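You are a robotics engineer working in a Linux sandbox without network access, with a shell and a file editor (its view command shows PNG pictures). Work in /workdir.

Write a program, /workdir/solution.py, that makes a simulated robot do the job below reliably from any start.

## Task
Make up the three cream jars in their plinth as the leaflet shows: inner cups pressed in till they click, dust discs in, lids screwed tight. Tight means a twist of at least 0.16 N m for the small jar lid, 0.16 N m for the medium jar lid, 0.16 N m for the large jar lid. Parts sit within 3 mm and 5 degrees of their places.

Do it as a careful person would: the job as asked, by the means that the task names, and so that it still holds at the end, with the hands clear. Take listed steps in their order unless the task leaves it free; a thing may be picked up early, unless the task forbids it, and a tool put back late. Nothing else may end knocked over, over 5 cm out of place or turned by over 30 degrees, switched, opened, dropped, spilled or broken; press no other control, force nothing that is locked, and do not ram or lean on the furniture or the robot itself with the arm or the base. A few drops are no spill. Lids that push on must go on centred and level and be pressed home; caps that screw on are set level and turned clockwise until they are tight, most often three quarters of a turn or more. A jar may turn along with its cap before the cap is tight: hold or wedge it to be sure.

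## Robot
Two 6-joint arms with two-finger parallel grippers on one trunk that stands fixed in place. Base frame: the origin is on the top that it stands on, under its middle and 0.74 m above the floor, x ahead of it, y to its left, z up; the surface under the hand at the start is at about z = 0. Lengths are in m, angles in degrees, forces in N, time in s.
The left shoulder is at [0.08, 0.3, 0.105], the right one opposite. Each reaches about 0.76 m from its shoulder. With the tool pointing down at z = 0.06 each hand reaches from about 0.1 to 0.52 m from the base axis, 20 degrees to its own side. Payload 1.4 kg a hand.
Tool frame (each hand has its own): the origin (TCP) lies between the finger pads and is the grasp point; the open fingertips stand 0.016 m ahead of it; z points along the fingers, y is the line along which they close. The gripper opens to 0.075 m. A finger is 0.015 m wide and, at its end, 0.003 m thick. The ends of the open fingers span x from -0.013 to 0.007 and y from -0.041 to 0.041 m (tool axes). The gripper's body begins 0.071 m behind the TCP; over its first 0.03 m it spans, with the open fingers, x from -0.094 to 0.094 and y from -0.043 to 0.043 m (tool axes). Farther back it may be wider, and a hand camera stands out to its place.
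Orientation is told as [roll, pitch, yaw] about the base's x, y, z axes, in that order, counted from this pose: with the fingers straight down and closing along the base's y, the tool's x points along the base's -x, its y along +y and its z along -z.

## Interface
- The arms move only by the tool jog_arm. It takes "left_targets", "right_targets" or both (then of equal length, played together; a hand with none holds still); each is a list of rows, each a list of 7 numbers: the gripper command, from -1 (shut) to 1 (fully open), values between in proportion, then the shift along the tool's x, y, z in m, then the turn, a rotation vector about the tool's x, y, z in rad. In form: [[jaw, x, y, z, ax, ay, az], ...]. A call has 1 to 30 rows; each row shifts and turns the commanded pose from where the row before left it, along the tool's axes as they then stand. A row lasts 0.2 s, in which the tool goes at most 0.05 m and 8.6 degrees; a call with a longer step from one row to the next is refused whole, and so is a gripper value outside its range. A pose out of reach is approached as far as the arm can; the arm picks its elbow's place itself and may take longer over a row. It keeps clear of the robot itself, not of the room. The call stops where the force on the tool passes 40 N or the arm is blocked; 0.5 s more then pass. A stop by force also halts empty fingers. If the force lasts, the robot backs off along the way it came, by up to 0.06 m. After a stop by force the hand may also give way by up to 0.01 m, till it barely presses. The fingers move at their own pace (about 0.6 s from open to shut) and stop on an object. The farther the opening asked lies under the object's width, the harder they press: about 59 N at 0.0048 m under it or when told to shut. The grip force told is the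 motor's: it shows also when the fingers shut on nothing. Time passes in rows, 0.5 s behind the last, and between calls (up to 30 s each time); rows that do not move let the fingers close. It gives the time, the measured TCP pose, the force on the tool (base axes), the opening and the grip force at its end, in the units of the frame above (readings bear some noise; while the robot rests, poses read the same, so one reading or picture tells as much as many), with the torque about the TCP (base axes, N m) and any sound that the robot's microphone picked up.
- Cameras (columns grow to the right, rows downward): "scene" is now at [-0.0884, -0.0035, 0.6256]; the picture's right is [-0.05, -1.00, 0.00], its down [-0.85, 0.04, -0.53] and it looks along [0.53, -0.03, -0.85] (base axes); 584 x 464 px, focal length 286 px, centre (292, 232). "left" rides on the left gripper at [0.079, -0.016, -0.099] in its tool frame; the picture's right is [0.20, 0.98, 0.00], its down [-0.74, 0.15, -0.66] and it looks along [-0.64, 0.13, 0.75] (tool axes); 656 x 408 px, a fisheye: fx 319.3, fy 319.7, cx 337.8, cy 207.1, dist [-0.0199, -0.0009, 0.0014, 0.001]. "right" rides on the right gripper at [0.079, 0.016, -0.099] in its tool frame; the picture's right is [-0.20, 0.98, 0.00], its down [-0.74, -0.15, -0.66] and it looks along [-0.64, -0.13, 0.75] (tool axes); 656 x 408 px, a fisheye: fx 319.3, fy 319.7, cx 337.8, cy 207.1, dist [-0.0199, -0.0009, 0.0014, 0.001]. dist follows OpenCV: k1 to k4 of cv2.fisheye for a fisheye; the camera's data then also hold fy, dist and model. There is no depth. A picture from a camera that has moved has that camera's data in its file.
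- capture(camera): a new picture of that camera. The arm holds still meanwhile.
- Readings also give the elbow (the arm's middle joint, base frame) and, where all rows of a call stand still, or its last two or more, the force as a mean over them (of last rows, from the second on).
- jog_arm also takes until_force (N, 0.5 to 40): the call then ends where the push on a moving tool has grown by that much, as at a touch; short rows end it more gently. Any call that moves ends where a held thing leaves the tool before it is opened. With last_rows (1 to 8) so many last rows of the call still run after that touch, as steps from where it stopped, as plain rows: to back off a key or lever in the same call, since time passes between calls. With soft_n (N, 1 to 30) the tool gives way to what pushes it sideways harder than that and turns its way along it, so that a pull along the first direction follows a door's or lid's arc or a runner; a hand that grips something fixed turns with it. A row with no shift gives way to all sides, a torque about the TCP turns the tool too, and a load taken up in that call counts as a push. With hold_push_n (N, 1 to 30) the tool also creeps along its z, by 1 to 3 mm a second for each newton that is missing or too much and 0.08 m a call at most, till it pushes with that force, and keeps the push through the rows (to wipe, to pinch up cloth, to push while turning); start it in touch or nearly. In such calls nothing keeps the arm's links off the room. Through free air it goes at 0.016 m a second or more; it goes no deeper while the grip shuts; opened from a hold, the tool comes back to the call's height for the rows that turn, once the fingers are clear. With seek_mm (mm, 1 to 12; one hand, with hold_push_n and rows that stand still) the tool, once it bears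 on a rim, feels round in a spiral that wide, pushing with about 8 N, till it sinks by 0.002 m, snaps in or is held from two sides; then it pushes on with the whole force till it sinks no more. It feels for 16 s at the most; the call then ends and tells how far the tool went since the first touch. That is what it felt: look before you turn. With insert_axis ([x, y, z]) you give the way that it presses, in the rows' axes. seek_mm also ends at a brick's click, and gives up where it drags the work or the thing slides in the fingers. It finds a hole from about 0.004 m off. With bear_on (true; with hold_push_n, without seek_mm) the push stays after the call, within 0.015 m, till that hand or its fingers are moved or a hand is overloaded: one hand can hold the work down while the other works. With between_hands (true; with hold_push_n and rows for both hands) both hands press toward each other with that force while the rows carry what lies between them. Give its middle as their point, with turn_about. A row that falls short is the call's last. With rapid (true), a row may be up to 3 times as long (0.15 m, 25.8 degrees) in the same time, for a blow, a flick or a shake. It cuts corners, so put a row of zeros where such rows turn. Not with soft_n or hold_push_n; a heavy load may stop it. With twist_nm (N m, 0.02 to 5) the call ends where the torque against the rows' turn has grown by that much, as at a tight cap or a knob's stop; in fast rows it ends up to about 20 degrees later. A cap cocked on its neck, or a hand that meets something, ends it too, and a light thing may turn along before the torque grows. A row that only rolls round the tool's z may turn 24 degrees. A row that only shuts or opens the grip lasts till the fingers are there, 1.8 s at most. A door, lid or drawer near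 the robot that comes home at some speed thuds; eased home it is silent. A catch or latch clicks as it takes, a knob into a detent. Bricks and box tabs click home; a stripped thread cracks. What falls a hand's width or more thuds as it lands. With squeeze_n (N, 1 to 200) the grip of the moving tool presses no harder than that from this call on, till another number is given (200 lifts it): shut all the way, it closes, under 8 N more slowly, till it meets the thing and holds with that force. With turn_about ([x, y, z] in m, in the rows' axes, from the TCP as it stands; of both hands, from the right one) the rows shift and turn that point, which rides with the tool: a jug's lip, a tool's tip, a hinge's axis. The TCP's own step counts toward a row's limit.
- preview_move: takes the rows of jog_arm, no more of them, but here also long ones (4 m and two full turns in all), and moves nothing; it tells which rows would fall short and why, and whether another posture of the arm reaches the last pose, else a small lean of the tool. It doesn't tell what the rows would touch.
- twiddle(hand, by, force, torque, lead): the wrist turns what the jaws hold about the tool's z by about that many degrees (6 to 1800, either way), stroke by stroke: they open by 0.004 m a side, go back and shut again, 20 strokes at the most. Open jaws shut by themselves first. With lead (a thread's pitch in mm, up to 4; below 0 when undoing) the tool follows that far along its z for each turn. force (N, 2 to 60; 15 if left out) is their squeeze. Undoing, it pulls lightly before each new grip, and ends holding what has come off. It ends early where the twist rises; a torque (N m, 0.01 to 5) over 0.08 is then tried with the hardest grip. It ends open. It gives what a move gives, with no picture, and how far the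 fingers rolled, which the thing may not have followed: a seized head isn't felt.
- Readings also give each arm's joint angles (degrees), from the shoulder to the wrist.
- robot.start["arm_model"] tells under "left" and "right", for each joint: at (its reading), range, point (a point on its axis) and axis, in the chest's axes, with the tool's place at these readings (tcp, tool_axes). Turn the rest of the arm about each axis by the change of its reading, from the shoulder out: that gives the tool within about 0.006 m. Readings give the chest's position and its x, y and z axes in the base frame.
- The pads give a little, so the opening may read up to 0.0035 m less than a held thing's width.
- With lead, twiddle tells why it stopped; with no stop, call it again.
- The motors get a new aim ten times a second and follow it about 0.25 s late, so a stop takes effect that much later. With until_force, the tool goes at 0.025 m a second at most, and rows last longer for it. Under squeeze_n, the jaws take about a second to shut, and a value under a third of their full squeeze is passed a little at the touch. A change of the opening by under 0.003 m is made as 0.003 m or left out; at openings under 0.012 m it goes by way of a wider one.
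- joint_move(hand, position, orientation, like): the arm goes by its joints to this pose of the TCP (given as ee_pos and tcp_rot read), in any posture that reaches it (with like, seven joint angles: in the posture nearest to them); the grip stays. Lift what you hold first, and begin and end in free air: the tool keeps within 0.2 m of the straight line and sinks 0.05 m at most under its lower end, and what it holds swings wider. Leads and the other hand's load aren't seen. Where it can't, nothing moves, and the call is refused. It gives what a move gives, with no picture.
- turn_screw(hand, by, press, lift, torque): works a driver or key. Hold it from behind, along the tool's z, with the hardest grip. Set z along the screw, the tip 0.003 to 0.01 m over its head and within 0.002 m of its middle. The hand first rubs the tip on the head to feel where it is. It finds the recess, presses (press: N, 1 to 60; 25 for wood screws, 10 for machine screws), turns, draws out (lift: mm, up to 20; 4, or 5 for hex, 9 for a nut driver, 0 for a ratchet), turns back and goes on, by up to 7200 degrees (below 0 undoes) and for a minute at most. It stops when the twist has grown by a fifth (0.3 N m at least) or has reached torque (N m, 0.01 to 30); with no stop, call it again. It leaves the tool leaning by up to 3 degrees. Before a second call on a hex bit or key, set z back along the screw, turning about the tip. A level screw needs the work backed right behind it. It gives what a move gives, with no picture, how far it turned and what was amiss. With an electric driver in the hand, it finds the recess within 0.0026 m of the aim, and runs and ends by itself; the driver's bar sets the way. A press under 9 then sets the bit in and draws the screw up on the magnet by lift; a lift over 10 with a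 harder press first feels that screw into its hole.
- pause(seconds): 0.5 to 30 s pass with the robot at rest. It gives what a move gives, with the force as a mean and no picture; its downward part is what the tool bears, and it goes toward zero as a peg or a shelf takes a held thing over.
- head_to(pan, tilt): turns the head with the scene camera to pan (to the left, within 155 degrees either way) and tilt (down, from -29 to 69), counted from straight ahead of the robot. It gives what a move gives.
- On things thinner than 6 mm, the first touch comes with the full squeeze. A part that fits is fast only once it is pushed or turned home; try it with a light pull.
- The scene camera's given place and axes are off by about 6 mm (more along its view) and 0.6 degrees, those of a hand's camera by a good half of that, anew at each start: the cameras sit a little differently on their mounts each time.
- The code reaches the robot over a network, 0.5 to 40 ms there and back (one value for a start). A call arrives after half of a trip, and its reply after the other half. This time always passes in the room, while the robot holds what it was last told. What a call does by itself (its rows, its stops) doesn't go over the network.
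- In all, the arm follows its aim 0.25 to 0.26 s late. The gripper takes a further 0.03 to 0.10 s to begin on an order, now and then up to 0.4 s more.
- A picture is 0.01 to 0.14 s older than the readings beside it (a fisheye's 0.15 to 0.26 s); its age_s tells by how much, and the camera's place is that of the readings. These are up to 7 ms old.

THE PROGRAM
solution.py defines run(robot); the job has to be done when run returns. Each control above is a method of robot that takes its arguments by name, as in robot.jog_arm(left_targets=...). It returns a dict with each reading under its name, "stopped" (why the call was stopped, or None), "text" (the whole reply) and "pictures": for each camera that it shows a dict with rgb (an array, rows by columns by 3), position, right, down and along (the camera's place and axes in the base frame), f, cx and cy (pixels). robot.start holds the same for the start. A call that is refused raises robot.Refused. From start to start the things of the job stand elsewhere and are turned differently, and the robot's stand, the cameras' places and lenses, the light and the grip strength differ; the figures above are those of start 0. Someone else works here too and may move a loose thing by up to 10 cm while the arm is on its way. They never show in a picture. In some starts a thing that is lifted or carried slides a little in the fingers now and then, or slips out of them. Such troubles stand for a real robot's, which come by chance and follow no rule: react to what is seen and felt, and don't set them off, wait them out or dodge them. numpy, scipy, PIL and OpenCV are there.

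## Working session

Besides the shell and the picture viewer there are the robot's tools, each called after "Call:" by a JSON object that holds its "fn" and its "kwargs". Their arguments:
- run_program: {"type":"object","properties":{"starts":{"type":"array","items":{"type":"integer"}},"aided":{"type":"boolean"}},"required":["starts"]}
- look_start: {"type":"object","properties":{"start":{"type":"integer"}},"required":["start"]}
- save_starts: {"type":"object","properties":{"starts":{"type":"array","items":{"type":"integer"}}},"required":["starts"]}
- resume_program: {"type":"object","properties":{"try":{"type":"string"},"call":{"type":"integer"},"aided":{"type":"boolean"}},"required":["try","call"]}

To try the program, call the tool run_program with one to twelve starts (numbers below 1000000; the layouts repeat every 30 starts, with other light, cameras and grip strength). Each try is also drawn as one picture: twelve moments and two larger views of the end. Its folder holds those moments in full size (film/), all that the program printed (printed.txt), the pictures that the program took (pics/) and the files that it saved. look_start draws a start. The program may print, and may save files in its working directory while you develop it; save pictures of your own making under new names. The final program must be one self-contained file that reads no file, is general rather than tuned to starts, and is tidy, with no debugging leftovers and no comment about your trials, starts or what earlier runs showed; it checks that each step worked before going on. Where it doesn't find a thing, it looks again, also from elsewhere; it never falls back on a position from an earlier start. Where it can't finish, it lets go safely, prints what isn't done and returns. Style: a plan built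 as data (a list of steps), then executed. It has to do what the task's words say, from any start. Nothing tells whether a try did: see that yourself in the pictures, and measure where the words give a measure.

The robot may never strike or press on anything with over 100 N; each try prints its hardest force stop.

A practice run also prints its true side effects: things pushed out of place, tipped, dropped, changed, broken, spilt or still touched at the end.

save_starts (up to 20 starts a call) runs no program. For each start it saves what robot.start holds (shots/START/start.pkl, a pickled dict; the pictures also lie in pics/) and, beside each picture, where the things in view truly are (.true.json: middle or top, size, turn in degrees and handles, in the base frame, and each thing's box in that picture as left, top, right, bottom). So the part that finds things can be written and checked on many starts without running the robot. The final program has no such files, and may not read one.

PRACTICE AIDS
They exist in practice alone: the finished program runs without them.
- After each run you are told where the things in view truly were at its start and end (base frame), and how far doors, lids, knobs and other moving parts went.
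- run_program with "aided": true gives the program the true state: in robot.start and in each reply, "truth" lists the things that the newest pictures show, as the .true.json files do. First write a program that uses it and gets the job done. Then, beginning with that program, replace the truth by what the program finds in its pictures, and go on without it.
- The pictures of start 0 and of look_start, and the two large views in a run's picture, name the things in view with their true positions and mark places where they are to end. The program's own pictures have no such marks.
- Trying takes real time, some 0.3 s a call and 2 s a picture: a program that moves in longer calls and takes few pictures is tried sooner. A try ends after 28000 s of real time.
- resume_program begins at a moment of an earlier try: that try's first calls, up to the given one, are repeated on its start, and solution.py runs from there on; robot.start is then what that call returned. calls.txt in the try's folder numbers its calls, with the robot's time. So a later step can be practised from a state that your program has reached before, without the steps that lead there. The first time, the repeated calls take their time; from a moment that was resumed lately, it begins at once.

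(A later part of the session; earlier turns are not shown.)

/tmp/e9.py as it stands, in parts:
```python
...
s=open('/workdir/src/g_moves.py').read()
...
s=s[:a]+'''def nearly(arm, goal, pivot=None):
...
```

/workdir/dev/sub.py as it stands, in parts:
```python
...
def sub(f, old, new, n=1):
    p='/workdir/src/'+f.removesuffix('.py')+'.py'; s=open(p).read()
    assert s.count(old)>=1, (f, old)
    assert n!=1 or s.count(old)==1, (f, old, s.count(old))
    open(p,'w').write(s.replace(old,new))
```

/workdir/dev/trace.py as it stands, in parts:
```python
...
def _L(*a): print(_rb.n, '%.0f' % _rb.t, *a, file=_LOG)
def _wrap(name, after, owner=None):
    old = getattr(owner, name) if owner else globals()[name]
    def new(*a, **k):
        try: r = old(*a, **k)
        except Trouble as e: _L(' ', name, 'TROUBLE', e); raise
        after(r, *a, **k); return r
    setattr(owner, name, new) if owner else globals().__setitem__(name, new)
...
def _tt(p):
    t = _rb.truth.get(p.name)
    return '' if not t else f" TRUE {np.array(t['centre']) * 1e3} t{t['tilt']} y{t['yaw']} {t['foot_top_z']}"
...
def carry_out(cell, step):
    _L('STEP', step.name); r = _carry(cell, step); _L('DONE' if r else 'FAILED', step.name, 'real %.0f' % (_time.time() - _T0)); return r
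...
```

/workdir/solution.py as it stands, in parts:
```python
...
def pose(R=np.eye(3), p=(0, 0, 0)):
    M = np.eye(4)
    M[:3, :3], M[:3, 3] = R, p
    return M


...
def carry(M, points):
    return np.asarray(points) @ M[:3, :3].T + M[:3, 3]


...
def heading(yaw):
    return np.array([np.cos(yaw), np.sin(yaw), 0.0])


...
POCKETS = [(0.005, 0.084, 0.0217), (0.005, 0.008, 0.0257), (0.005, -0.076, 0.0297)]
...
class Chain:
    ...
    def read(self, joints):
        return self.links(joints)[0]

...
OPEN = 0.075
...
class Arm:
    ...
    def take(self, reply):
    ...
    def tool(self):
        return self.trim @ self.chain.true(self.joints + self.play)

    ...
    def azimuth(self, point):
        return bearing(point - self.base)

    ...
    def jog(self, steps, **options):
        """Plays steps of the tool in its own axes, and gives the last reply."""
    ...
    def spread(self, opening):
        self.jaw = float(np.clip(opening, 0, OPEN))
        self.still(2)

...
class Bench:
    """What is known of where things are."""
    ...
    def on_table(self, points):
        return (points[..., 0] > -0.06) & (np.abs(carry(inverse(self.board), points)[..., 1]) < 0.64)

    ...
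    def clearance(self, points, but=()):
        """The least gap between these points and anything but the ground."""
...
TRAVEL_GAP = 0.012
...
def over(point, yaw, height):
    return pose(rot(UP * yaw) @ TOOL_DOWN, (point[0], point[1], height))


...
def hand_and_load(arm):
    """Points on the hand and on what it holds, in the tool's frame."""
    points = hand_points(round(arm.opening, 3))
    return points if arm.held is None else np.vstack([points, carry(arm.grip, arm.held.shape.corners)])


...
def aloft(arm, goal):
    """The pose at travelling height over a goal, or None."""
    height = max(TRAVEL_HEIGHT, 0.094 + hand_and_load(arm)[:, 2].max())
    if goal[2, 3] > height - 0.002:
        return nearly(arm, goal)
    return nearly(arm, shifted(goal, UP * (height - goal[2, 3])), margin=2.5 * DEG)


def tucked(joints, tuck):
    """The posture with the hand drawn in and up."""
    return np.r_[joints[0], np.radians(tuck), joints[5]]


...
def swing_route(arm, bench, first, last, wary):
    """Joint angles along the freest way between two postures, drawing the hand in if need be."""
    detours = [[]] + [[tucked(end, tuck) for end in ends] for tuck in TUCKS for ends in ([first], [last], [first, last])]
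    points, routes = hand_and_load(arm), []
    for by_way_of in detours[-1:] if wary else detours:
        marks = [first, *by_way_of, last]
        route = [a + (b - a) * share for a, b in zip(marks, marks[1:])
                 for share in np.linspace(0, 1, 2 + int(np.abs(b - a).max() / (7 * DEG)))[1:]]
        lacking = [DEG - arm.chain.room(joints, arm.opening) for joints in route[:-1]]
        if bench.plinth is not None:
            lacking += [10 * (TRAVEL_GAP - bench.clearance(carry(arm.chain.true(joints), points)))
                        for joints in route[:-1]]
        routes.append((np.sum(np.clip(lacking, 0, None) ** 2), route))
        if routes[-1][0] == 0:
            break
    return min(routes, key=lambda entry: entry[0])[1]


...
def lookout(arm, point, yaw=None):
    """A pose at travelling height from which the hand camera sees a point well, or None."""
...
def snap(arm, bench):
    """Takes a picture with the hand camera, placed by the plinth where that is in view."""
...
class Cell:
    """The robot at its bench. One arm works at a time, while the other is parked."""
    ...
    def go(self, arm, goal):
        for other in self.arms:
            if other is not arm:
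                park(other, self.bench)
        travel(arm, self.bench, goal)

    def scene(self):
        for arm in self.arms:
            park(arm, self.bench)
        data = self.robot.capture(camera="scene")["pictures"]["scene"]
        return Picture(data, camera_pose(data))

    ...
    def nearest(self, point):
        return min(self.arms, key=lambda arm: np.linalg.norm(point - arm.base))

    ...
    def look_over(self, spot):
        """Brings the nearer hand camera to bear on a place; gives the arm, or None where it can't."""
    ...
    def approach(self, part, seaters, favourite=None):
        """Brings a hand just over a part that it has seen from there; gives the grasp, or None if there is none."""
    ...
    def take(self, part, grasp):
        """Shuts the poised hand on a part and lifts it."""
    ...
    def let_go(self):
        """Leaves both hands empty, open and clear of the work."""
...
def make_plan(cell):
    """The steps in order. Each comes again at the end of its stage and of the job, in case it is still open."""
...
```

```bash
cd /workdir && cat src/j_steps.py; cat dev/trace.py; cat dev/drop.py
```

```text
from i_cell import *
# ---------------------------------------------------------------- the steps

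PRESSES = (12, 18, 24, 28, 30, 30, 30, 30, 30)     # N, asked in turn of a press on a cup
# Where a part is aimed, one try after another, from the middle of its seat (m, in the tool's axes).
ASIDES = [offset * heading(turn * DEG) for offset, turns in
          ((0, (0, 0)), (0.0014, (90, 270, 0, 180)), (0.0024, (45, 225, 135, 315))) for turn in turns]
SCREW_PUSH = 10                                    # N
TWIST = 0.26                                       # N m over the thread's own friction
THREAD_PITCH = 0.003


def find_bench(cell):
    """Finds the plinth, and the parts roughly."""
    bench, data = cell.bench, cell.robot.start["pictures"]["scene"]
    plinth = find_plinth(Picture(data, camera_pose(data)))
    for pan, pitch in ((0, 58), (0, 66), (20, 55), (-20, 55)):
        if plinth is None:
            cell.robot.head_to(pan=pan, tilt=pitch)
            plinth = find_plinth(cell.scene())
    if plinth is None:
        raise Trouble("the plinth is nowhere to be seen")
    bench.lay_out(plinth)
    find_leaflet(cell.scene(), bench)
    cell.overview()


def calibrate(cell, arm):
    """Learns where an arm's fingers and camera truly are."""
    fingers = arm.chain.finger_views or study_fingers(arm, cell.robot.start["pictures"][arm.side])
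    for goal in calibration_poses(arm, cell.bench):
        if arm.leaned(goal) is not None:
            cell.go(arm, arm.leaned(goal))
            if not fingers:
                arm.take(cell.robot.pause(seconds=0.5))
                fingers = study_fingers(arm, cell.robot.capture(camera=arm.side)["pictures"][arm.side])
            snap(arm, cell.bench)
    if not fingers or len(arm.chain.views) < CALIBRATION_VIEWS / 2:
        raise Trouble("the hand camera does not make out the fingers and the plinth")


def sight_jar(picture, bench, jar):
    """Finds where a jar stands in its pocket."""
    prior = near(bench.seat(jar), (0.001, 0.001, 0.0003), (0.3 * DEG, 0.3 * DEG, 2 * DEG))
    fit = picture.find(jar.shape, [bench.seat(jar)], 0.003, lambda _: prior, bench.things([jar]))
    if fit.support > 0.45 and fit.count > 20:
        jar.pose = fit.pose


def over_seat(cell, arm, yaw, rise, aside=(0, 0, 0)):
    """The tool's pose that holds its part so high over the seat, or None."""
    tool = shifted(tool_at_seat(cell.bench, arm.held, arm.grip, yaw, rise), aside)
    return arm.leaned(tool, carry(tool, arm.grip[:3, 3]))


def line_up(cell, arm, yaw):
    """Brings the held part a little over its entry, by what the hand camera shows of both."""
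    bench, part = cell.bench, arm.held
    entry = ENTRY[part.kind](part)
    cell.go(arm, over_seat(cell, arm, yaw, entry + 0.022))
    for attempt in range(4):
        picture, seen = cell.see_hold(arm)
        if part.kind != "jar":
            sight_jar(picture, bench, bench.stack(part)[0])
        goal = over_seat(cell, arm, yaw, entry + 0.008)
        if not seen or goal is None or angle(arm.grip[:3, 2], -UP) > 10 * DEG:
            raise Trouble("it has slid askew in the fingers")
        shift, turn = arm.miss(goal, arm.grip[:3, 3])
        if attempt and np.hypot(*shift[:2]) < 0.0015 and turn < 1.5 * DEG:
            return
        arm.glide(goal, 0.3)
        arm.settle(goal, 0.001, arm.grip[:3, 3], 0.002, tries=5)


def height_over_seat(bench, part, place):
    return place[2, 3] - bench.seat(part)[2, 3]


def lower(cell, arm, yaw, aside):
    """Lets the held part down in short steps, steering at each, then with a light push; tells whether it went in."""
    part = arm.held
    entry, heights = ENTRY[part.kind](part), [height_over_seat(cell.bench, part, arm.tool @ arm.grip)]
    slack = {"jar": 0.004, "cup": part.height - 0.016, "disc": 0.003, "lid": 0.0065}[part.kind]
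    while heights[-1] > entry - 0.0055 and len(heights) < 24:
        stalled = len(heights) > 5 and heights[-6] < min(entry + 0.0045, heights[-1] + 0.001)
        goal = over_seat(cell, arm, yaw, heights[-1] - 0.0015, aside)
        if stalled or goal is None or arm.glide(goal)["stopped"]:
            break
        heights.append(height_over_seat(cell.bench, part, arm.tool @ arm.grip))
    if heights[-1] < entry - 0.002 or part.kind == "cup":
        arm.still(int(max(0, heights[-1]) / 0.002) + 3, hold_push_n=4, insert_axis=list(-arm.grip[:3, 2]))
    arm.check_hold()
    return height_over_seat(cell.bench, part, arm.tool @ arm.grip) < slack


def sight_seated(cell, arm, part):
    """Looks at a part on its seat; gives how high over it and how tilted it is, or None."""
    bench, picture = cell.bench, snap(arm, cell.bench)
    seat = bench.seat(part)
    spins = [0.0]
    if part.kind == "disc":
        spins = np.arange(0, 180, 15) * DEG if part.pose is None else [bearing(seat[:3, :3].T @ part.pose[:3, 0])]
    guesses = [seat @ pose(rot(UP * spin), UP * rise) for spin in spins for rise in (0, 0.004)]
    fit = picture.find(part.shape, guesses, 0.004, lambda guess: near(guess, (0.002, 0.002, 0.004), 3 * DEG),
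                       bench.things([part]))
    if fit.support < 0.4 or np.linalg.norm(fit.pose[:2, 3] - seat[:2, 3]) > 0.005:
        return None
    part.pose = fit.pose
    return height_over_seat(bench, part, fit.pose), tilt(fit.pose)


def sits_right(cell, arm, part):
    """Looks whether a part is on its seat."""
    seen = sight_seated(cell, arm, part)
    most = {"jar": 0.003, "cup": 0.016, "disc": 0.0035, "lid": 0.008}[part.kind]
    return seen is not None and seen[0] < most and seen[1] < 6 * DEG


def put_in(cell, part):
    """Fetches a part and sets it on its seat, unless it has fallen there."""
    seat = cell.bench.seat(part)[:3, 3]
    arm = part.trace is not None and np.linalg.norm(part.trace[:2] - seat[:2]) < 0.03 and cell.look_over(seat)
    if not arm or not sits_right(cell, arm, part):
        arm = cell.fetch(part)
        insert(cell, arm)
        if not sits_right(cell, arm, part) and part.kind != "cup":
            raise Trouble("it does not sit right")
    part.home, part.trace = True, None
    if part.kind == "jar":
        part.pose = cell.bench.seat(part)


def insert(cell, arm):
    """Sets the held part on its seat and lets it go. A lid is started on its thread."""
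    part, snaps = arm.held, arm.snaps
    for aside in ASIDES:
        option = seating(arm, cell.bench, part, arm.grip)
        if option is None:
            raise Trouble("its place is out of reach")
        line_up(cell, arm, option[1])
        if lower(cell, arm, option[1], arm.tool[:3, :3] @ aside):
            break
        arm.draw(backed(arm.tool, 0.015))
    else:
        raise Trouble("it does not go in")
    if part.kind == "lid":
        stroke(cell, arm, part)
        arm.ease()
    cell.release(arm)
    part.trace, part.clicked = part.middle, arm.snaps > snaps
    arm.spread(OPEN)


def worker_for(cell, part, height):
    """The arm that best works upright over a part's jar, and the yaws at which it can."""
    jar = cell.bench.stack(part)[0]
    options = [(arm, roll_range(arm, jar.pose[:3, 3], height)) for arm in cell.arms]
    arm, yaws = max(options, key=lambda option: len(option[1]) + 8 * (option[0] is cell.nearest_hand(jar.middle)))
    if len(yaws) < 6:
        raise Trouble("its place is out of reach")
    return arm, yaws


def press_home(cell, cup):
    """Presses on a cup's flange with the fingertips, harder and harder, till it clicks."""
    bench, jar = cell.bench, cell.bench.stack(cup)[0]
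    top = bench.seat(cup)[2, 3] + cup.height
    arm, yaws = worker_for(cell, cup, top + TIP + 0.008)
    yaw = min(yaws[2:-2], key=lambda other: abs(wrap(other - yaw_of(arm.tool)))
              + sum(4 * max(0, 70 * DEG - abs(wrap(other - old, np.pi))) for old in cup.presses))
    cup.presses.append(yaw)
    snaps = arm.snaps
    cell.go(arm, arm.leaned(over(jar.pose[:3, 3], yaw, cup.pose[2, 3] + cup.height + TIP + 0.02)))
    sight_jar(snap(arm, bench), bench, jar)
    arm.spread(2 * cup.half - 0.0175)
    goal = over(jar.pose[:3, 3], yaw, cup.pose[2, 3] + cup.height + TIP + 0.004)
    arm.glide(goal, 0.4)
    arm.settle(goal, 0.0007, UP * TIP)
    arm.still(4, hold_push_n=6)
    for push in PRESSES[:2] if cup.clicked else PRESSES:
        arm.still(3, hold_push_n=push)
        if arm.snaps > snaps:
            break
    arm.ease()
    cup.clicked |= arm.snaps > snaps
    withdraw(arm, 0.012, 0.012)
    arm.spread(OPEN)
    sight_seated(cell, arm, cup)
    if not cup.clicked:
        raise Trouble("it has not clicked home")


def stroke(cell, arm, lid, step=5 * DEG, most=np.inf):
    """Turns the held lid clockwise as far as the wrist goes; gives the turn and whether the twist rose."""
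    axis, start = cell.bench.stack(lid)[0].pose[:3, 3], arm.tool
    centred = shifted(start, (axis - carry(start, arm.grip[:3, 3])) * (1, 1, 0))
    reads = []
    for turn in np.arange(step, min(most, 230 * DEG), step):
        joints = arm.joints_for(turned(centred, rot(-UP * turn), axis))
        if arm.chain.room(joints) < JOINT_MARGIN:
            break
        reads.append(arm.chain.read(joints))
    before = arm.joints[5]
    stopped = bool(reads) and arm.follow(reads, hold_push_n=SCREW_PUSH, twist_nm=TWIST)["stopped"]
    return before - arm.joints[5], bool(stopped) and "torque" in stopped


def regrip(cell, arm, lid, yaw):
    """Rolls the open hand to a yaw round the lid and shuts it there."""
    axis, height = cell.bench.stack(lid)[0].pose[:3, 3], lid.pose[2, 3] + lid.tips + TIP
    here = over(axis, yaw_of(arm.tool), height)
    arm.glide(here, 0.4)
    turn = wrap(yaw - arm.azimuth(axis)) - wrap(yaw_of(here) - arm.azimuth(axis))
    stages = np.linspace(0, turn, 2 + int(abs(turn) / (7.5 * DEG)))[1:]
    marks = [turned(here, rot(UP * stage), axis) for stage in stages]
    arm.follow([arm.chain.read(arm.joints_for(mark)) for mark in marks])
    arm.settle(marks[-1], 0.0008, UP * TIP, tries=6)
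    arm.shut(lid.squeeze)
    if abs(arm.opening - lid.width) > 0.005:
        raise Trouble("the fingers did not shut on it")
    arm.grip = inverse(hold_pose(lid, 0.0))


def screw_tight(cell, lid):
    """Turns a lid stroke by stroke, pressing it down, till the twist rises with the lid on its seat."""
    bench, jar = cell.bench, cell.bench.stack(lid)[0]
    arm, yaws = worker_for(cell, lid, lid.pose[2, 3] + lid.tips + TIP + 0.002)
    yaw = min(yaws, key=lambda other: abs(wrap(other - yaw_of(arm.tool))))
    cell.go(arm, arm.leaned(over(jar.pose[:3, 3], yaw, lid.pose[2, 3] + lid.height + TIP + 0.016)))
    sight_jar(snap(arm, bench), bench, jar)
    arm.spread(lid.width + 0.016)
    tight, total = False, 0.0
    try:
        arm.glide(over(jar.pose[:3, 3], yaw, lid.pose[2, 3] + lid.tips + TIP), 0.4)
        for _ in range(20):
            regrip(cell, arm, lid, yaws[0])
            turn, stopped = stroke(cell, arm, lid)
            for _ in range(6):
                if stopped and not tight:
                    more, stopped = stroke(cell, arm, lid, 2 * DEG)
                    turn, tight = turn + more, stopped and more < 20 * DEG
            arm.ease()
            arm.spread(lid.width + 0.016)
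            total += turn
            sunk = min(THREAD_PITCH * turn / (2 * np.pi), height_over_seat(bench, lid, lid.pose))
            lid.pose = shifted(lid.pose, -UP * max(0, sunk))
            if tight or total > 1000 * DEG:
                break
    finally:
        arm.spread(lid.width + 0.016)
        withdraw(arm, lid.height - lid.tips + 0.004)
    arm.spread(OPEN)
    seen = sight_seated(cell, arm, lid)
    if not tight or seen is None or seen[0] > 0.0028 or seen[1] > 5 * DEG:
        raise Trouble("it is not tight on its seat")


def clear_hands(cell):
    for arm in cell.arms:
        park(arm, cell.bench)


# ---------------------------------------------------------------- the plan

ATTEMPTS = 5
# Large parts go in first, so that none can fall into a wider jar; lids go on where fewest stand beside.
LEAFLET_STEPS = [("jar", (2, 1, 0), [("put in the {}", put_in)]),
                 ("cup", (2, 1, 0), [("put in the {}", put_in), ("press the {} home", press_home)]),
                 ("disc", (2, 1, 0), [("put in the {}", put_in)]),
                 ("lid", (0, 1, 2), [("put on the {}", put_in), ("screw the {} tight", screw_tight)])]


@dataclass
class Step:
    name: str
    action: object
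    arguments: tuple = ()
    needs: tuple = ()        # names of the steps that must be done first


def make_plan(cell):
    """The steps in order. Each comes again at the end of its stage and of the job, in case it is still open."""
    plan = [Step("find the plinth", find_bench)]
    plan += [Step(f"calibrate the {arm.side} arm", calibrate, (arm,), (plan[0].name,)) for arm in cell.arms]
    last, stages = dict.fromkeys(range(len(SIZES)), tuple(step.name for step in plan)), []
    for kind, sizes, actions in LEAFLET_STEPS:
        stage = []
        for size, (words, action) in itertools.product(sizes, actions):
            part = cell.bench.parts[kind, size]
            stage.append(Step(words.format(part.name), action, (part,), last[size]))
            last[size] = (stage[-1].name,)
        plan += 2 * stage
        stages += stage
    return plan + stages + [Step("take the hands clear", clear_hands)]


def carry_out(cell, step):
    """Tries a step until it has worked; tells whether it has."""
    for attempt in range(ATTEMPTS):
        try:
            if attempt > 1 and step.needs:
                cell.check_plinth()
            step.action(cell, *step.arguments)
            return True
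        except cell.troubles as trouble:
            print(f"{step.name}: {trouble}")
            cell.let_go()
    return False


def run(robot):
    cell, done = Cell(robot), set()
    plan = make_plan(cell)
    for step in plan:
        if step.name not in done and done.issuperset(step.needs) and carry_out(cell, step):
            done.add(step.name)
    left = dict.fromkeys(step.name for step in plan if step.name not in done)
    print("Not done: " + "; ".join(left) if left else "All three jars are made up.")
# ======== development tracing (not part of the final program)
import time as _time, traceback as _tb, pickle as _pk, os as _os
np.set_printoptions(precision=1, suppress=True, linewidth=250)
_S = np.r_[[1e3] * 3, [1 / DEG] * 3]
_LOG = open('log.txt', 'w', buffering=1)
class _R:
    def __init__(s, robot, most=5000): s._r, s.n, s.most, s.start, s.Refused, s.truth, s.t = robot, 0, most, robot.start, robot.Refused, {}, 0
    def __getattr__(s, k):
        f = getattr(s._r, k)
        def g(*a, **kw):
            s.n += 1
            if s.n > s.most or _time.time() - _T0 > 3600: raise SystemExit('too many calls')
            r = f(*a, **kw); s.t = r.get('time', s.t); s.last = r['text']
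            s.truth.update({t['name']: t for t in r.get('truth') or []})
            ex = [l[:5] + l[-85:] if 'reach' in l else l for l in r['text'].split('\n') if l.startswith('heard') or 'out of reach' in l]
            if r.get('stopped') or ex: _L('   !', k, (r.get('stopped') or '')[:75], ex, {a: b for a, b in kw.items() if 'targets' not in a})
            return r
        return g
def _L(*a): print(_rb.n, '%.0f' % _rb.t, *a, file=_LOG)
def _wrap(name, after, owner=None):
    old = getattr(owner, name) if owner else globals()[name]
    def new(*a, **k):
        try: r = old(*a, **k)
        except Trouble as e: _L(' ', name, 'TROUBLE', e); raise
        after(r, *a, **k); return r
    setattr(owner, name, new) if owner else globals().__setitem__(name, new)
_take = Arm.take
def _tk(a, r): a.reply = r; return _take(a, r)
Arm.take = _tk
def _st(arm):
    r, s = arm.reply, arm.side
    return f"{s[0]} p{arm.tool[:3, 3] * 1e3} ff{r[s + '_finger_force']} q6 {arm.joints[5] / DEG:.0f} room {arm.chain.room(arm.joints) / DEG:.0f} F{r.get(s + '_mean force') or r[s + '_ft_force']} M{r[s + '_moment'][2]} w{arm.opening * 1e3:.1f}"
def _pp(p): return p.name + (' None' if p.pose is None else f' {p.middle * 1e3} t{tilt(p.pose) / DEG:.0f}')
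def _tt(p):
    t = _rb.truth.get(p.name)
    return '' if not t else f" TRUE {np.array(t['centre']) * 1e3} t{t['tilt']} y{t['yaw']} {t['foot_top_z']}"
_last = {}
_find = Picture.find
def _f(s, shape, *a, **k):
    r = _find(s, shape, *a, **k); _last[id(PLINTH if isinstance(shape, Group) else shape)] = r; _last['pic'] = s; return r
Picture.find = _f
def _sup(shape): r = _last.get(id(shape)); return '' if r is None else f's{r.support:.2f}/{r.count}'
def _show(shape, name):
    pic, fit = _last['pic'], _last[id(shape)]
    im = cv2.resize(np.uint8(pic.rgb), None, fx=2, fy=2, interpolation=cv2.INTER_CUBIC)
    pic.blockers = pic.blockers[:1]
    for p in pic.edges(shape, fit.pose)[1]: cv2.circle(im, tuple(np.int32(((p + .5) * 2 - .5) * 8)), 6, (0, 255, 255), -1, cv2.LINE_AA, 3)
    cv2.imwrite(f'v{_rb.n:04d}_{name}.jpg', im[..., ::-1])
_wrap('survey', lambda r, pic, b, loose, *a: _L('  survey', [p.name[0] + p.kind for p in r], 'none', [p.name[0] + p.kind for p in loose if p.pose is None]))
_wrap('overview', lambda r, c: _L(' overview', '; '.join(_pp(p) for p in c.bench.loose() if not p.sure)), Cell)
_wrap('choose', lambda r, c, p, s, *x: _L('  choose', _pp(p), [a.side for a in s], r and (r.arm.side, 'pitch %.0f' % (angle(r.hold[:3, 2], -UP) / DEG), r.opening)), Cell)
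_wrap('poise', lambda r, c, p, g: _L('  poise', r, _pp(p), _sup(p.shape), _tt(p)), Cell)
_wrap('allows', lambda r, a, g: r or _L('  DISALLOWED', a.side, g[:3, 3] * 1e3, _rb.last[:200]), Arm)
_wrap('take_posture', lambda r, a, j: _L('  POSTURE', _st(a), (a.joints - j) / DEG), Arm)
_wrap('travel', lambda r, *a: None)
_wrap('make_room', lambda r, c, p: _L('  MADE ROOM'), Cell)
_wrap('shut', lambda r, a, s: _L('  shut', _st(a)), Arm)
_wrap('settle', lambda r, a, g, w, pt=(0, 0, 0), *x, **k: r or _L('  unsettled', a.miss(g, pt)[0] * 1e3, '%.1f' % (a.miss(g)[1] / DEG)), Arm)
_wrap('study_grip', lambda r, a, pic: (_L('  grip', r, _sup(a.held.shape), a.grip[:3, 3] * 1e3, a.grip[:2, 2] / DEG, 'w%.1f' % (a.opening * 1e3)), _last[id(a.held.shape)].support < .55 and _show(a.held.shape, 'grip')))
_wrap('sight_jar', lambda r, pic, b, j: _L('  jar', _sup(j.shape), pose_step(inverse(b.seat(j)) @ j.pose) * _S))
_wrap('anchor', lambda r, a, b, *x: _L('   plinth', _sup(PLINTH), 'views', len(a.chain.views), pose_step(inverse(b.plinth) @ a.trim @ b.plinth) * _S))
_wrap('move_plinth', lambda r, b, p: _L('  PLINTH MOVED', p[:3, 3] * 1e3, bearing(p[:3, 0]) / DEG), Bench)
_wrap('line_up', lambda r, c, a, y: _L('  lined', (a.tool @ a.grip)[:3, 3] * 1e3 - c.bench.seat(a.held)[:3, 3] * 1e3, 'tilt %.1f' % (tilt(a.tool @ a.grip) / DEG), _st(a)))
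_wrap('lower', lambda r, c, a, y, k: _L('  lower', r, a.held.kind, k * 1e3, (a.tool @ a.grip)[:3, 3] * 1e3 - c.bench.seat(a.held)[:3, 3] * 1e3, _st(a)))
_wrap('sight_seated', lambda r, c, a, p: (_L('  seated', p.kind, (p.pose[:2, 3] - c.bench.seat(p)[:2, 3]) * 1e3 if r else None, r and 'h%.1f t%.1f' % (r[0] * 1e3, r[1] / DEG), _sup(p.shape), _tt(p)), _last[id(p.shape)].support < .55 and _show(p.shape, 'seated')))
_wrap('stroke', lambda r, c, a, l, *x, **k: _L('  stroke %.0f' % (r[0] / DEG), r[1], _st(a), 'off', (a.tool[:2, 3] - c.bench.stack(l)[0].pose[:2, 3]) * 1e3))
_wrap('set_down', lambda r, c, a, t: _L('  set down', _st(a)), Cell)
_wrap('calibrate', lambda r, c, a: _L(' errors', a.chain.errors[:6] * _S, a.chain.errors[6:12] / DEG, a.chain.errors[12:] * _S))
_wrap('study_fingers', lambda r, a, d: _L(' fingers', r, _sup(hand_shape(round(a.opening, 4)))))
_still = Arm.still
def _s(a, n, **k):
    r = _still(a, n, **k)
    if k.get('hold_push_n', 0) > 6: _L('  push', k['hold_push_n'], _st(a))
    return r
Arm.still = _s
_wrap('ease', lambda r, a: _L('  eased', _st(a)), Arm)
_wrap('release', lambda r, c, a, *x: _L('  released', _st(a)), Cell)
_wrap('lose', lambda r, a: None, Arm)
_wrap('take', lambda r, c, p, g: None, Cell)
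_carry = carry_out
def carry_out(cell, step):
    _L('STEP', step.name); r = _carry(cell, step); _L('DONE' if r else 'FAILED', step.name, 'real %.0f' % (_time.time() - _T0)); return r
_run = run
def run(robot):
    global _rb, _T0
    _T0 = _time.time(); _rb = _R(robot)
    try: _run(_rb)
    except BaseException: _tb.print_exc(file=_LOG); print(_tb.format_exc()[-600:])
    print('calls', _rb.n, 'time %.0f' % _rb.t, 'real %.0f' % (_time.time() - _T0))
# ======== development: lets some parts go in mid-carry, to exercise the recovery
_follow = Arm.follow
_drops = {}
def _fo(arm, reads, *a, **k):
    if 'rng' not in _drops:
        rng = _drops['rng'] = np.random.default_rng(int(_rb.start['pictures']['scene']['rgb'].sum()) % 100000)
        _drops['todo'] = {(kind, int(rng.integers(3))) for kind in ('jar', 'cup', 'disc', 'lid')}
        _L('DROPS', _drops['todo'])
    p = arm.held
    if p and (p.kind, p.size) in _drops['todo'] and len(reads) > 2 and not k:
        _drops['todo'].remove((p.kind, p.size))
        _follow(arm, reads[:int(_drops['rng'].integers(1, len(reads) + 1))], *a)
        arm.jaw = min(OPEN, arm.span + 0.012)
        way = arm.tool[:3, :3].T @ heading(_drops['rng'].uniform(0, 7)) * _drops['rng'].uniform(0, 0.012)
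        arm.held = None; arm.jog([np.r_[way, 0, 0, 0]] * 3); arm.held = p
        _L('DROPPED', p.name, arm.tool[:3, 3] * 1e3)
        arm.lose()
    return _follow(arm, reads, *a, **k)
Arm.follow = _fo
```

```bash
cd /workdir && ls runs | tail -30; ls runs/028_start5 | head -30; ls runs/028_start5/pics | wc -l; head -c 1200 runs/028_start5/calls.txt; echo; cat dev/q2.py; cat dev/pic.py; cat dev/lg.sh; df -h /workdir | tail -1; du -sh runs
```

```text
026_start2
026_start24
026_start28
026_start4
026_start8
026_start9
027_start13
027_start14
027_start17
027_start18
027_start20
027_start21
027_start23
027_start25
027_start26
027_start27
027_start29
027_start43
028_start0
028_start10
028_start12
028_start19
028_start2
028_start22
028_start24
028_start28
028_start3
028_start5
028_start6
028_start7
calls.txt
film
film.png
log.txt
pics
printed.txt
solution.py
v0282_grip.jpg
v0286_grip.jpg
v0294_grip.jpg
v0302_grip.jpg
v0310_grip.jpg
v0355_grip.jpg
v0388_grip.jpg
v0394_grip.jpg
v0418_grip.jpg
v0666_seated.jpg
v0698_seated.jpg
v0767_seated.jpg
v0881_grip.jpg
v1006_seated.jpg
v1038_seated.jpg
v1071_seated.jpg
v1100_seated.jpg
v1129_seated.jpg
v1189_grip.jpg
v1269_grip.jpg
v1347_seated.jpg
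v1408_seated.jpg
v1442_seated.jpg
484
1 4.0 s jog_arm
2 7.5 s jog_arm
3 7.5 s capture
4 7.5 s capture
5 18.6 s jog_arm
6 19.6 s pause
7 19.6 s capture
8 26.1 s jog_arm
9 27.1 s pause
10 27.1 s capture
11 30.8 s jog_arm
12 31.8 s pause
13 31.8 s capture
14 35.4 s jog_arm
15 36.5 s pause
16 36.5 s capture
17 37.9 s jog_arm
18 38.9 s pause
19 38.9 s capture
20 41.7 s jog_arm
21 42.7 s pause
22 42.7 s capture
23 47.2 s jog_arm
24 48.2 s pause
25 48.2 s capture
26 50.5 s jog_arm
27 51.5 s pause
28 51.5 s capture
29 57.6 s jog_arm
30 62.2 s jog_arm
31 63.2 s pause
32 63.2 s capture
33 66.0 s jog_arm
34 67.1 s pause
35 67.1 s capture
36 68.5 s jog_arm
37 69.5 s pause
38 69.5 s capture
39 72.2 s jog_arm
40 73.2 s pause
41 73.2 s capture
42 75.7 s jog_arm
43 76.7 s pause
44 76.7 s capture
45 80.5 s jog_arm
46 81.5 s pause
47 81.5 s capture
48 83.8 s jog_arm
49 84.8 s pause
50 84.8 s capture
51 86.4 s jog_arm
52 87.4 s pause
53 87.4 s capture
54 94.4 s jog_arm
55 96.3 s jog_arm
56 98.9 s jog_arm
57 99.9 s pause
58 99.9 s capture
59 102.1 s preview_move
60 103.3 s jog_arm
61 104.3 s pause
62 104.3 s capture
63 105.2 s jog_arm
64 105.9 s jog_arm
65 106.7 s jog_arm
66 107.4 s jog_arm
67 109.0 s jog_arm
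68 109.8 s jog_arm
69 110.5 s
import sys;A=sys.argv;sys.argv=['x','99','0']
exec(open('/workdir/dev/h1.py').read())
from PIL import Image
np.set_printoptions(precision=1)
def load(f):
    d=json.load(open(f[:-4]+'.json')); d['rgb']=np.array(Image.open(f).convert('RGB')); return d
cell=setup(13); b=cell.bench
for p in b.parts.values(): p.pose=None
cup=b.parts['cup',1]
T=[]
for f,px in (('416_left',(330,95)),('483_left',(335,94)),('550_left',(312,108))):
    d=load(f'runs/027_start43/pics/{f}.png'); pic=Picture(d,camera_pose(d))
    pts=MAP_POINTS.reshape(-1,3); pt=pts[np.linalg.norm(pic.pixels(pts)-px,axis=1).argmin()]
    print(f,pt*1e3,pic.faint,[(c,(p*1e3).round()) for c,p in blobs(pic,b) if np.linalg.norm(p-pt)<.03])
    g=landed(b,cup,np.eye(3),pt)
    r=pic.find(cup.shape,[g],0.02,lambda q:near(q,0.02,0.15))
    print('  ',r.support,r.count,r.breadth,tilt(r.pose)/DEG,r.pose[:3,3]*1e3,right_colour(pic,b,cup,r.pose))
    pts_,pix,nrm,keys,_=pic.edges(cup.shape,r.pose); off,clear=pic.measure(pix,nrm,keys,1.5)
    k=8;x0,y0=px[0]-45,px[1]-45
    im=cv2.resize(d['rgb'][y0:y0+90,x0:x0+90],None,fx=5,fy=5,interpolation=cv2.INTER_CUBIC); im2=im.copy()
    for p,o,c in zip(pix,off,clear):
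        v=c*np.exp(-.5*(o/.7)**2); cv2.circle(im2,tuple(np.int32((p+.5-(x0,y0))*5)),2,(255*(1-v),255*v,0),-1)
    T.append(np.vstack([im,im2]))
cv2.imwrite('/tmp/m.png',np.hstack(T)[...,::-1])
for f in ('416_left','483_left','550_left'):
    d=load(f'runs/027_start43/pics/{f}.png'); pic=Picture(d,shifted(camera_pose(d),-UP*.0076))
    for p in b.parts.values(): p.pose=None; p.sure=False
    r=recognise(pic,b,cup,np.array([.053,-.126,.025])); print(f,r.support,r.count,r.pose[:3,3]*1e3,right_colour(pic,b,cup,r.pose))
    print([(p.name,p.middle*1e3) for p in survey(pic,b,[p for p in b.loose() if p.kind=='cup' and p.size<2])])
for k in (('cup',0),('disc',0)):
    p=b.parts[k]
    for q in b.parts.values(): q.pose=None
    r=recognise(pic,b,p,np.array([.194,-.137,.025])); print(p.name,r.support,r.count,r.evidence,tilt(r.pose)/DEG,r.pose[:3,3]*1e3,right_colour(pic,b,p,r.pose))
print([(p.name,p.middle*1e3) for p in survey(pic,b,[p for p in b.loose() if p.kind in('cup','disc') and p.size<2])])
"pic.py run call...: the picture files of these capture calls"
import sys,glob,os
d='/workdir/runs/'+sys.argv[1]
caps=[int(l.split()[0]) for l in open(d+'/calls.txt') if 'capture' in l]
files=sorted((f for f in glob.glob(d+'/pics/*.png') if not os.path.basename(f).startswith('000')),key=lambda f:int(os.path.basename(f).split('_')[0]))
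if len(files)!=len(caps): print('count differs',len(files),len(caps),file=sys.stderr)
print(*[files[max(i for i,c in enumerate(caps) if c<=int(a))] for a in sys.argv[2:]])
#!/bin/bash
# lg.sh run from to [width]: a log between two call numbers, without the plinth lines
awk -v a=$2 -v b=$3 '$1>=a && $1<=b' /workdir/runs/$1/log.txt | grep -v "   plinth" | cut -c1-${4:-170}
/dev/vda        252G  6.1G   76G   8% /
4.6G	runs
```

```bash
cd /workdir && cat build.py && cat dev/sub.py && python3 - <<'E'
exec(open('/workdir/dev/sub.py').read())
sub('g_moves','''    detours = [[]] + [[tucked(end, tuck) for end in ends] for tuck in TUCKS for ends in ([first], [last], [first, last])]
''','''    detours = [[]] + [[tucked(end, tuck) for end in ends]
                      for tuck in TUCKS for ends in ([first], [last], [first, last])]
''')
E
cat >> dev/trace.py <<'E'
_STATES = open('states.pkl', 'wb')
_tag = ['']
def _dump(pic, b, arm):
    if b.plinth is None: return
    _pk.dump(dict(n=_rb.n, tag=_tag[0], side=arm.side if arm else 'scene', camera=pic.camera, tool=arm and arm.tool, opening=arm and arm.opening,
                  held=arm and arm.held and ((arm.held.kind, arm.held.size), arm.grip), plinth=b.plinth, board=b.board, leaflet=(b.leaflet[0].solids[0].vertices, b.leaflet[1]),
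                  parts={k: (p.pose, p.sure, p.home, p.trace) for k, p in b.parts.items()}, truth=dict(_rb.truth), shown=list(_rb.shown)), _STATES); _STATES.flush()
_wrap('snap', lambda r, a, b: _dump(r, b, a))
_wrap('scene', lambda r, c: _dump(r, c.bench, None), Cell)
E
sed -i "s|s.truth.update({t\['name'\]: t for t in r.get('truth') or \[\]})|s.truth.update({t['name']: t for t in r.get('truth') or []}); s.shown = [t['name'] for t in r.get('truth') or []]|" dev/trace.py && grep -n "s.shown" dev/trace.py
cat > dev/gather.py <<'E'
# ======== development: drops every part once and photographs where it lands
_gone = set()
Bench.loose = lambda s: [p for p in s.parts.values() if not p.home and p not in _gone]
def _run(robot):
    cell = Cell(robot); b = cell.bench
    rng = np.random.default_rng(int(robot.start['pictures']['scene']['rgb'].sum()) % 100000)
    plan = make_plan(cell)
    for step in plan[:3]: carry_out(cell, step)
    mode = int(rng.integers(4)); _L('MODE', mode)
    install = [(), ('jar',), ('jar',), ('jar', 'cup')][mode]
    done = set()
    for step in plan[3:]:
        if step.arguments and step.arguments[0].kind in install and step.name not in done:
            _tag[0] = 'job'; carry_out(cell, step); done.add(step.name)
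    todo = [p for p in b.parts.values() if not p.home]; rng.shuffle(todo)
    for p in todo:
        if _time.time() - _T0 > 1900: break
        try:
            _tag[0] = 'job'
            g = cell.approach(p, cell.arms)
            if g is None: continue
            src, arm = p.middle, g.arm
            cell.take(p, g)
            seat = carry(b.plinth, (*POCKETS[p.size][:2], 0))
            for _ in range(20):
                spot = src + (seat - src) * rng.uniform(0.1, 1) + rng.normal(0, 0.02, 3)
                goal = aloft(arm, over(spot, arm.azimuth(spot) + rng.uniform(-1, 1), 0.1))
                if goal is not None and b.clearance(carry(goal, hand_and_load(arm))) > 0.012: break
            cell.go(arm, goal)
            arm.jaw = min(OPEN, arm.span + 0.012)
            way = arm.tool[:3, :3].T @ heading(rng.uniform(0, 7)) * rng.uniform(0, 0.012)
            arm.held = None; arm.jog([np.r_[way, 0, 0, 0]] * 3)
            p.trace = carry(arm.tool @ arm.grip, p.shape.middle); _gone.add(p)
            arm.spread(OPEN)
            _tag[0] = 'scene ' + p.name; cell.scene(); seen = p.name in _rb.shown
            if not seen:
                a = cell.look_over(p.trace)
                if a: _tag[0] = 'drop ' + p.name; snap(a, b); seen = p.name in _rb.shown
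            _L('DROPPED', p.name, p.trace * 1e3, seen and _tt(p))
            if not seen: continue
            at = np.array(_rb.truth[p.name]['centre'])
            for k in range(3):
                spot = at + (k == 2) * 0.05 * heading(rng.uniform(0, 7)); a = cell.nearest(spot)
                goal = lookout(a, spot, a.azimuth(spot) + (k > 0) * rng.uniform(-1.4, 1.4)) if b.on_table(spot) else None
                if goal is not None and b.clearance(carry(goal, hand_and_load(a))) > TRAVEL_GAP:
                    cell.go(a, goal)
                    if a.jaw < OPEN: a.spread(OPEN)
                    _tag[0] = 'drop ' + p.name; snap(a, b)
            p.pose, p.sure, p.trace = pose(p=at - p.shape.middle), True, None
        except cell.troubles as e:
            _L('GATHER TROUBLE', p.name, e); cell.let_go()
E
python3 build.py dev && cat dev/gather.py >> solution.py && python3 -c "import ast;ast.parse(open('solution.py').read())"
```

```text
"build.py [dev]: joins src/*.py into solution.py; dev appends the tracing wrapper"
import sys,glob,re
parts=[re.sub(r'^from [a-z]_\w+ import \*\n','\n',open(f).read()).strip('\n') for f in sorted(glob.glob('/workdir/src/?_*.py'))]
text='\n\n\n'.join(parts)+'\n'
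if len(sys.argv)>1: text+='\n\n'+open('/workdir/dev/trace.py').read()
open('/workdir/solution.py','w').write(text);compile(text,'solution.py','exec');print(text.count('\n'),'lines')
import re
def sub(f, old, new, n=1):
    p='/workdir/src/'+f.removesuffix('.py')+'.py'; s=open(p).read()
    assert s.count(old)>=1, (f, old)
    assert n!=1 or s.count(old)==1, (f, old, s.count(old))
    open(p,'w').write(s.replace(old,new))
14:            s.truth.update({t['name']: t for t in r.get('truth') or []}); s.shown = [t['name'] for t in r.get('truth') or []]
2348 lines
```

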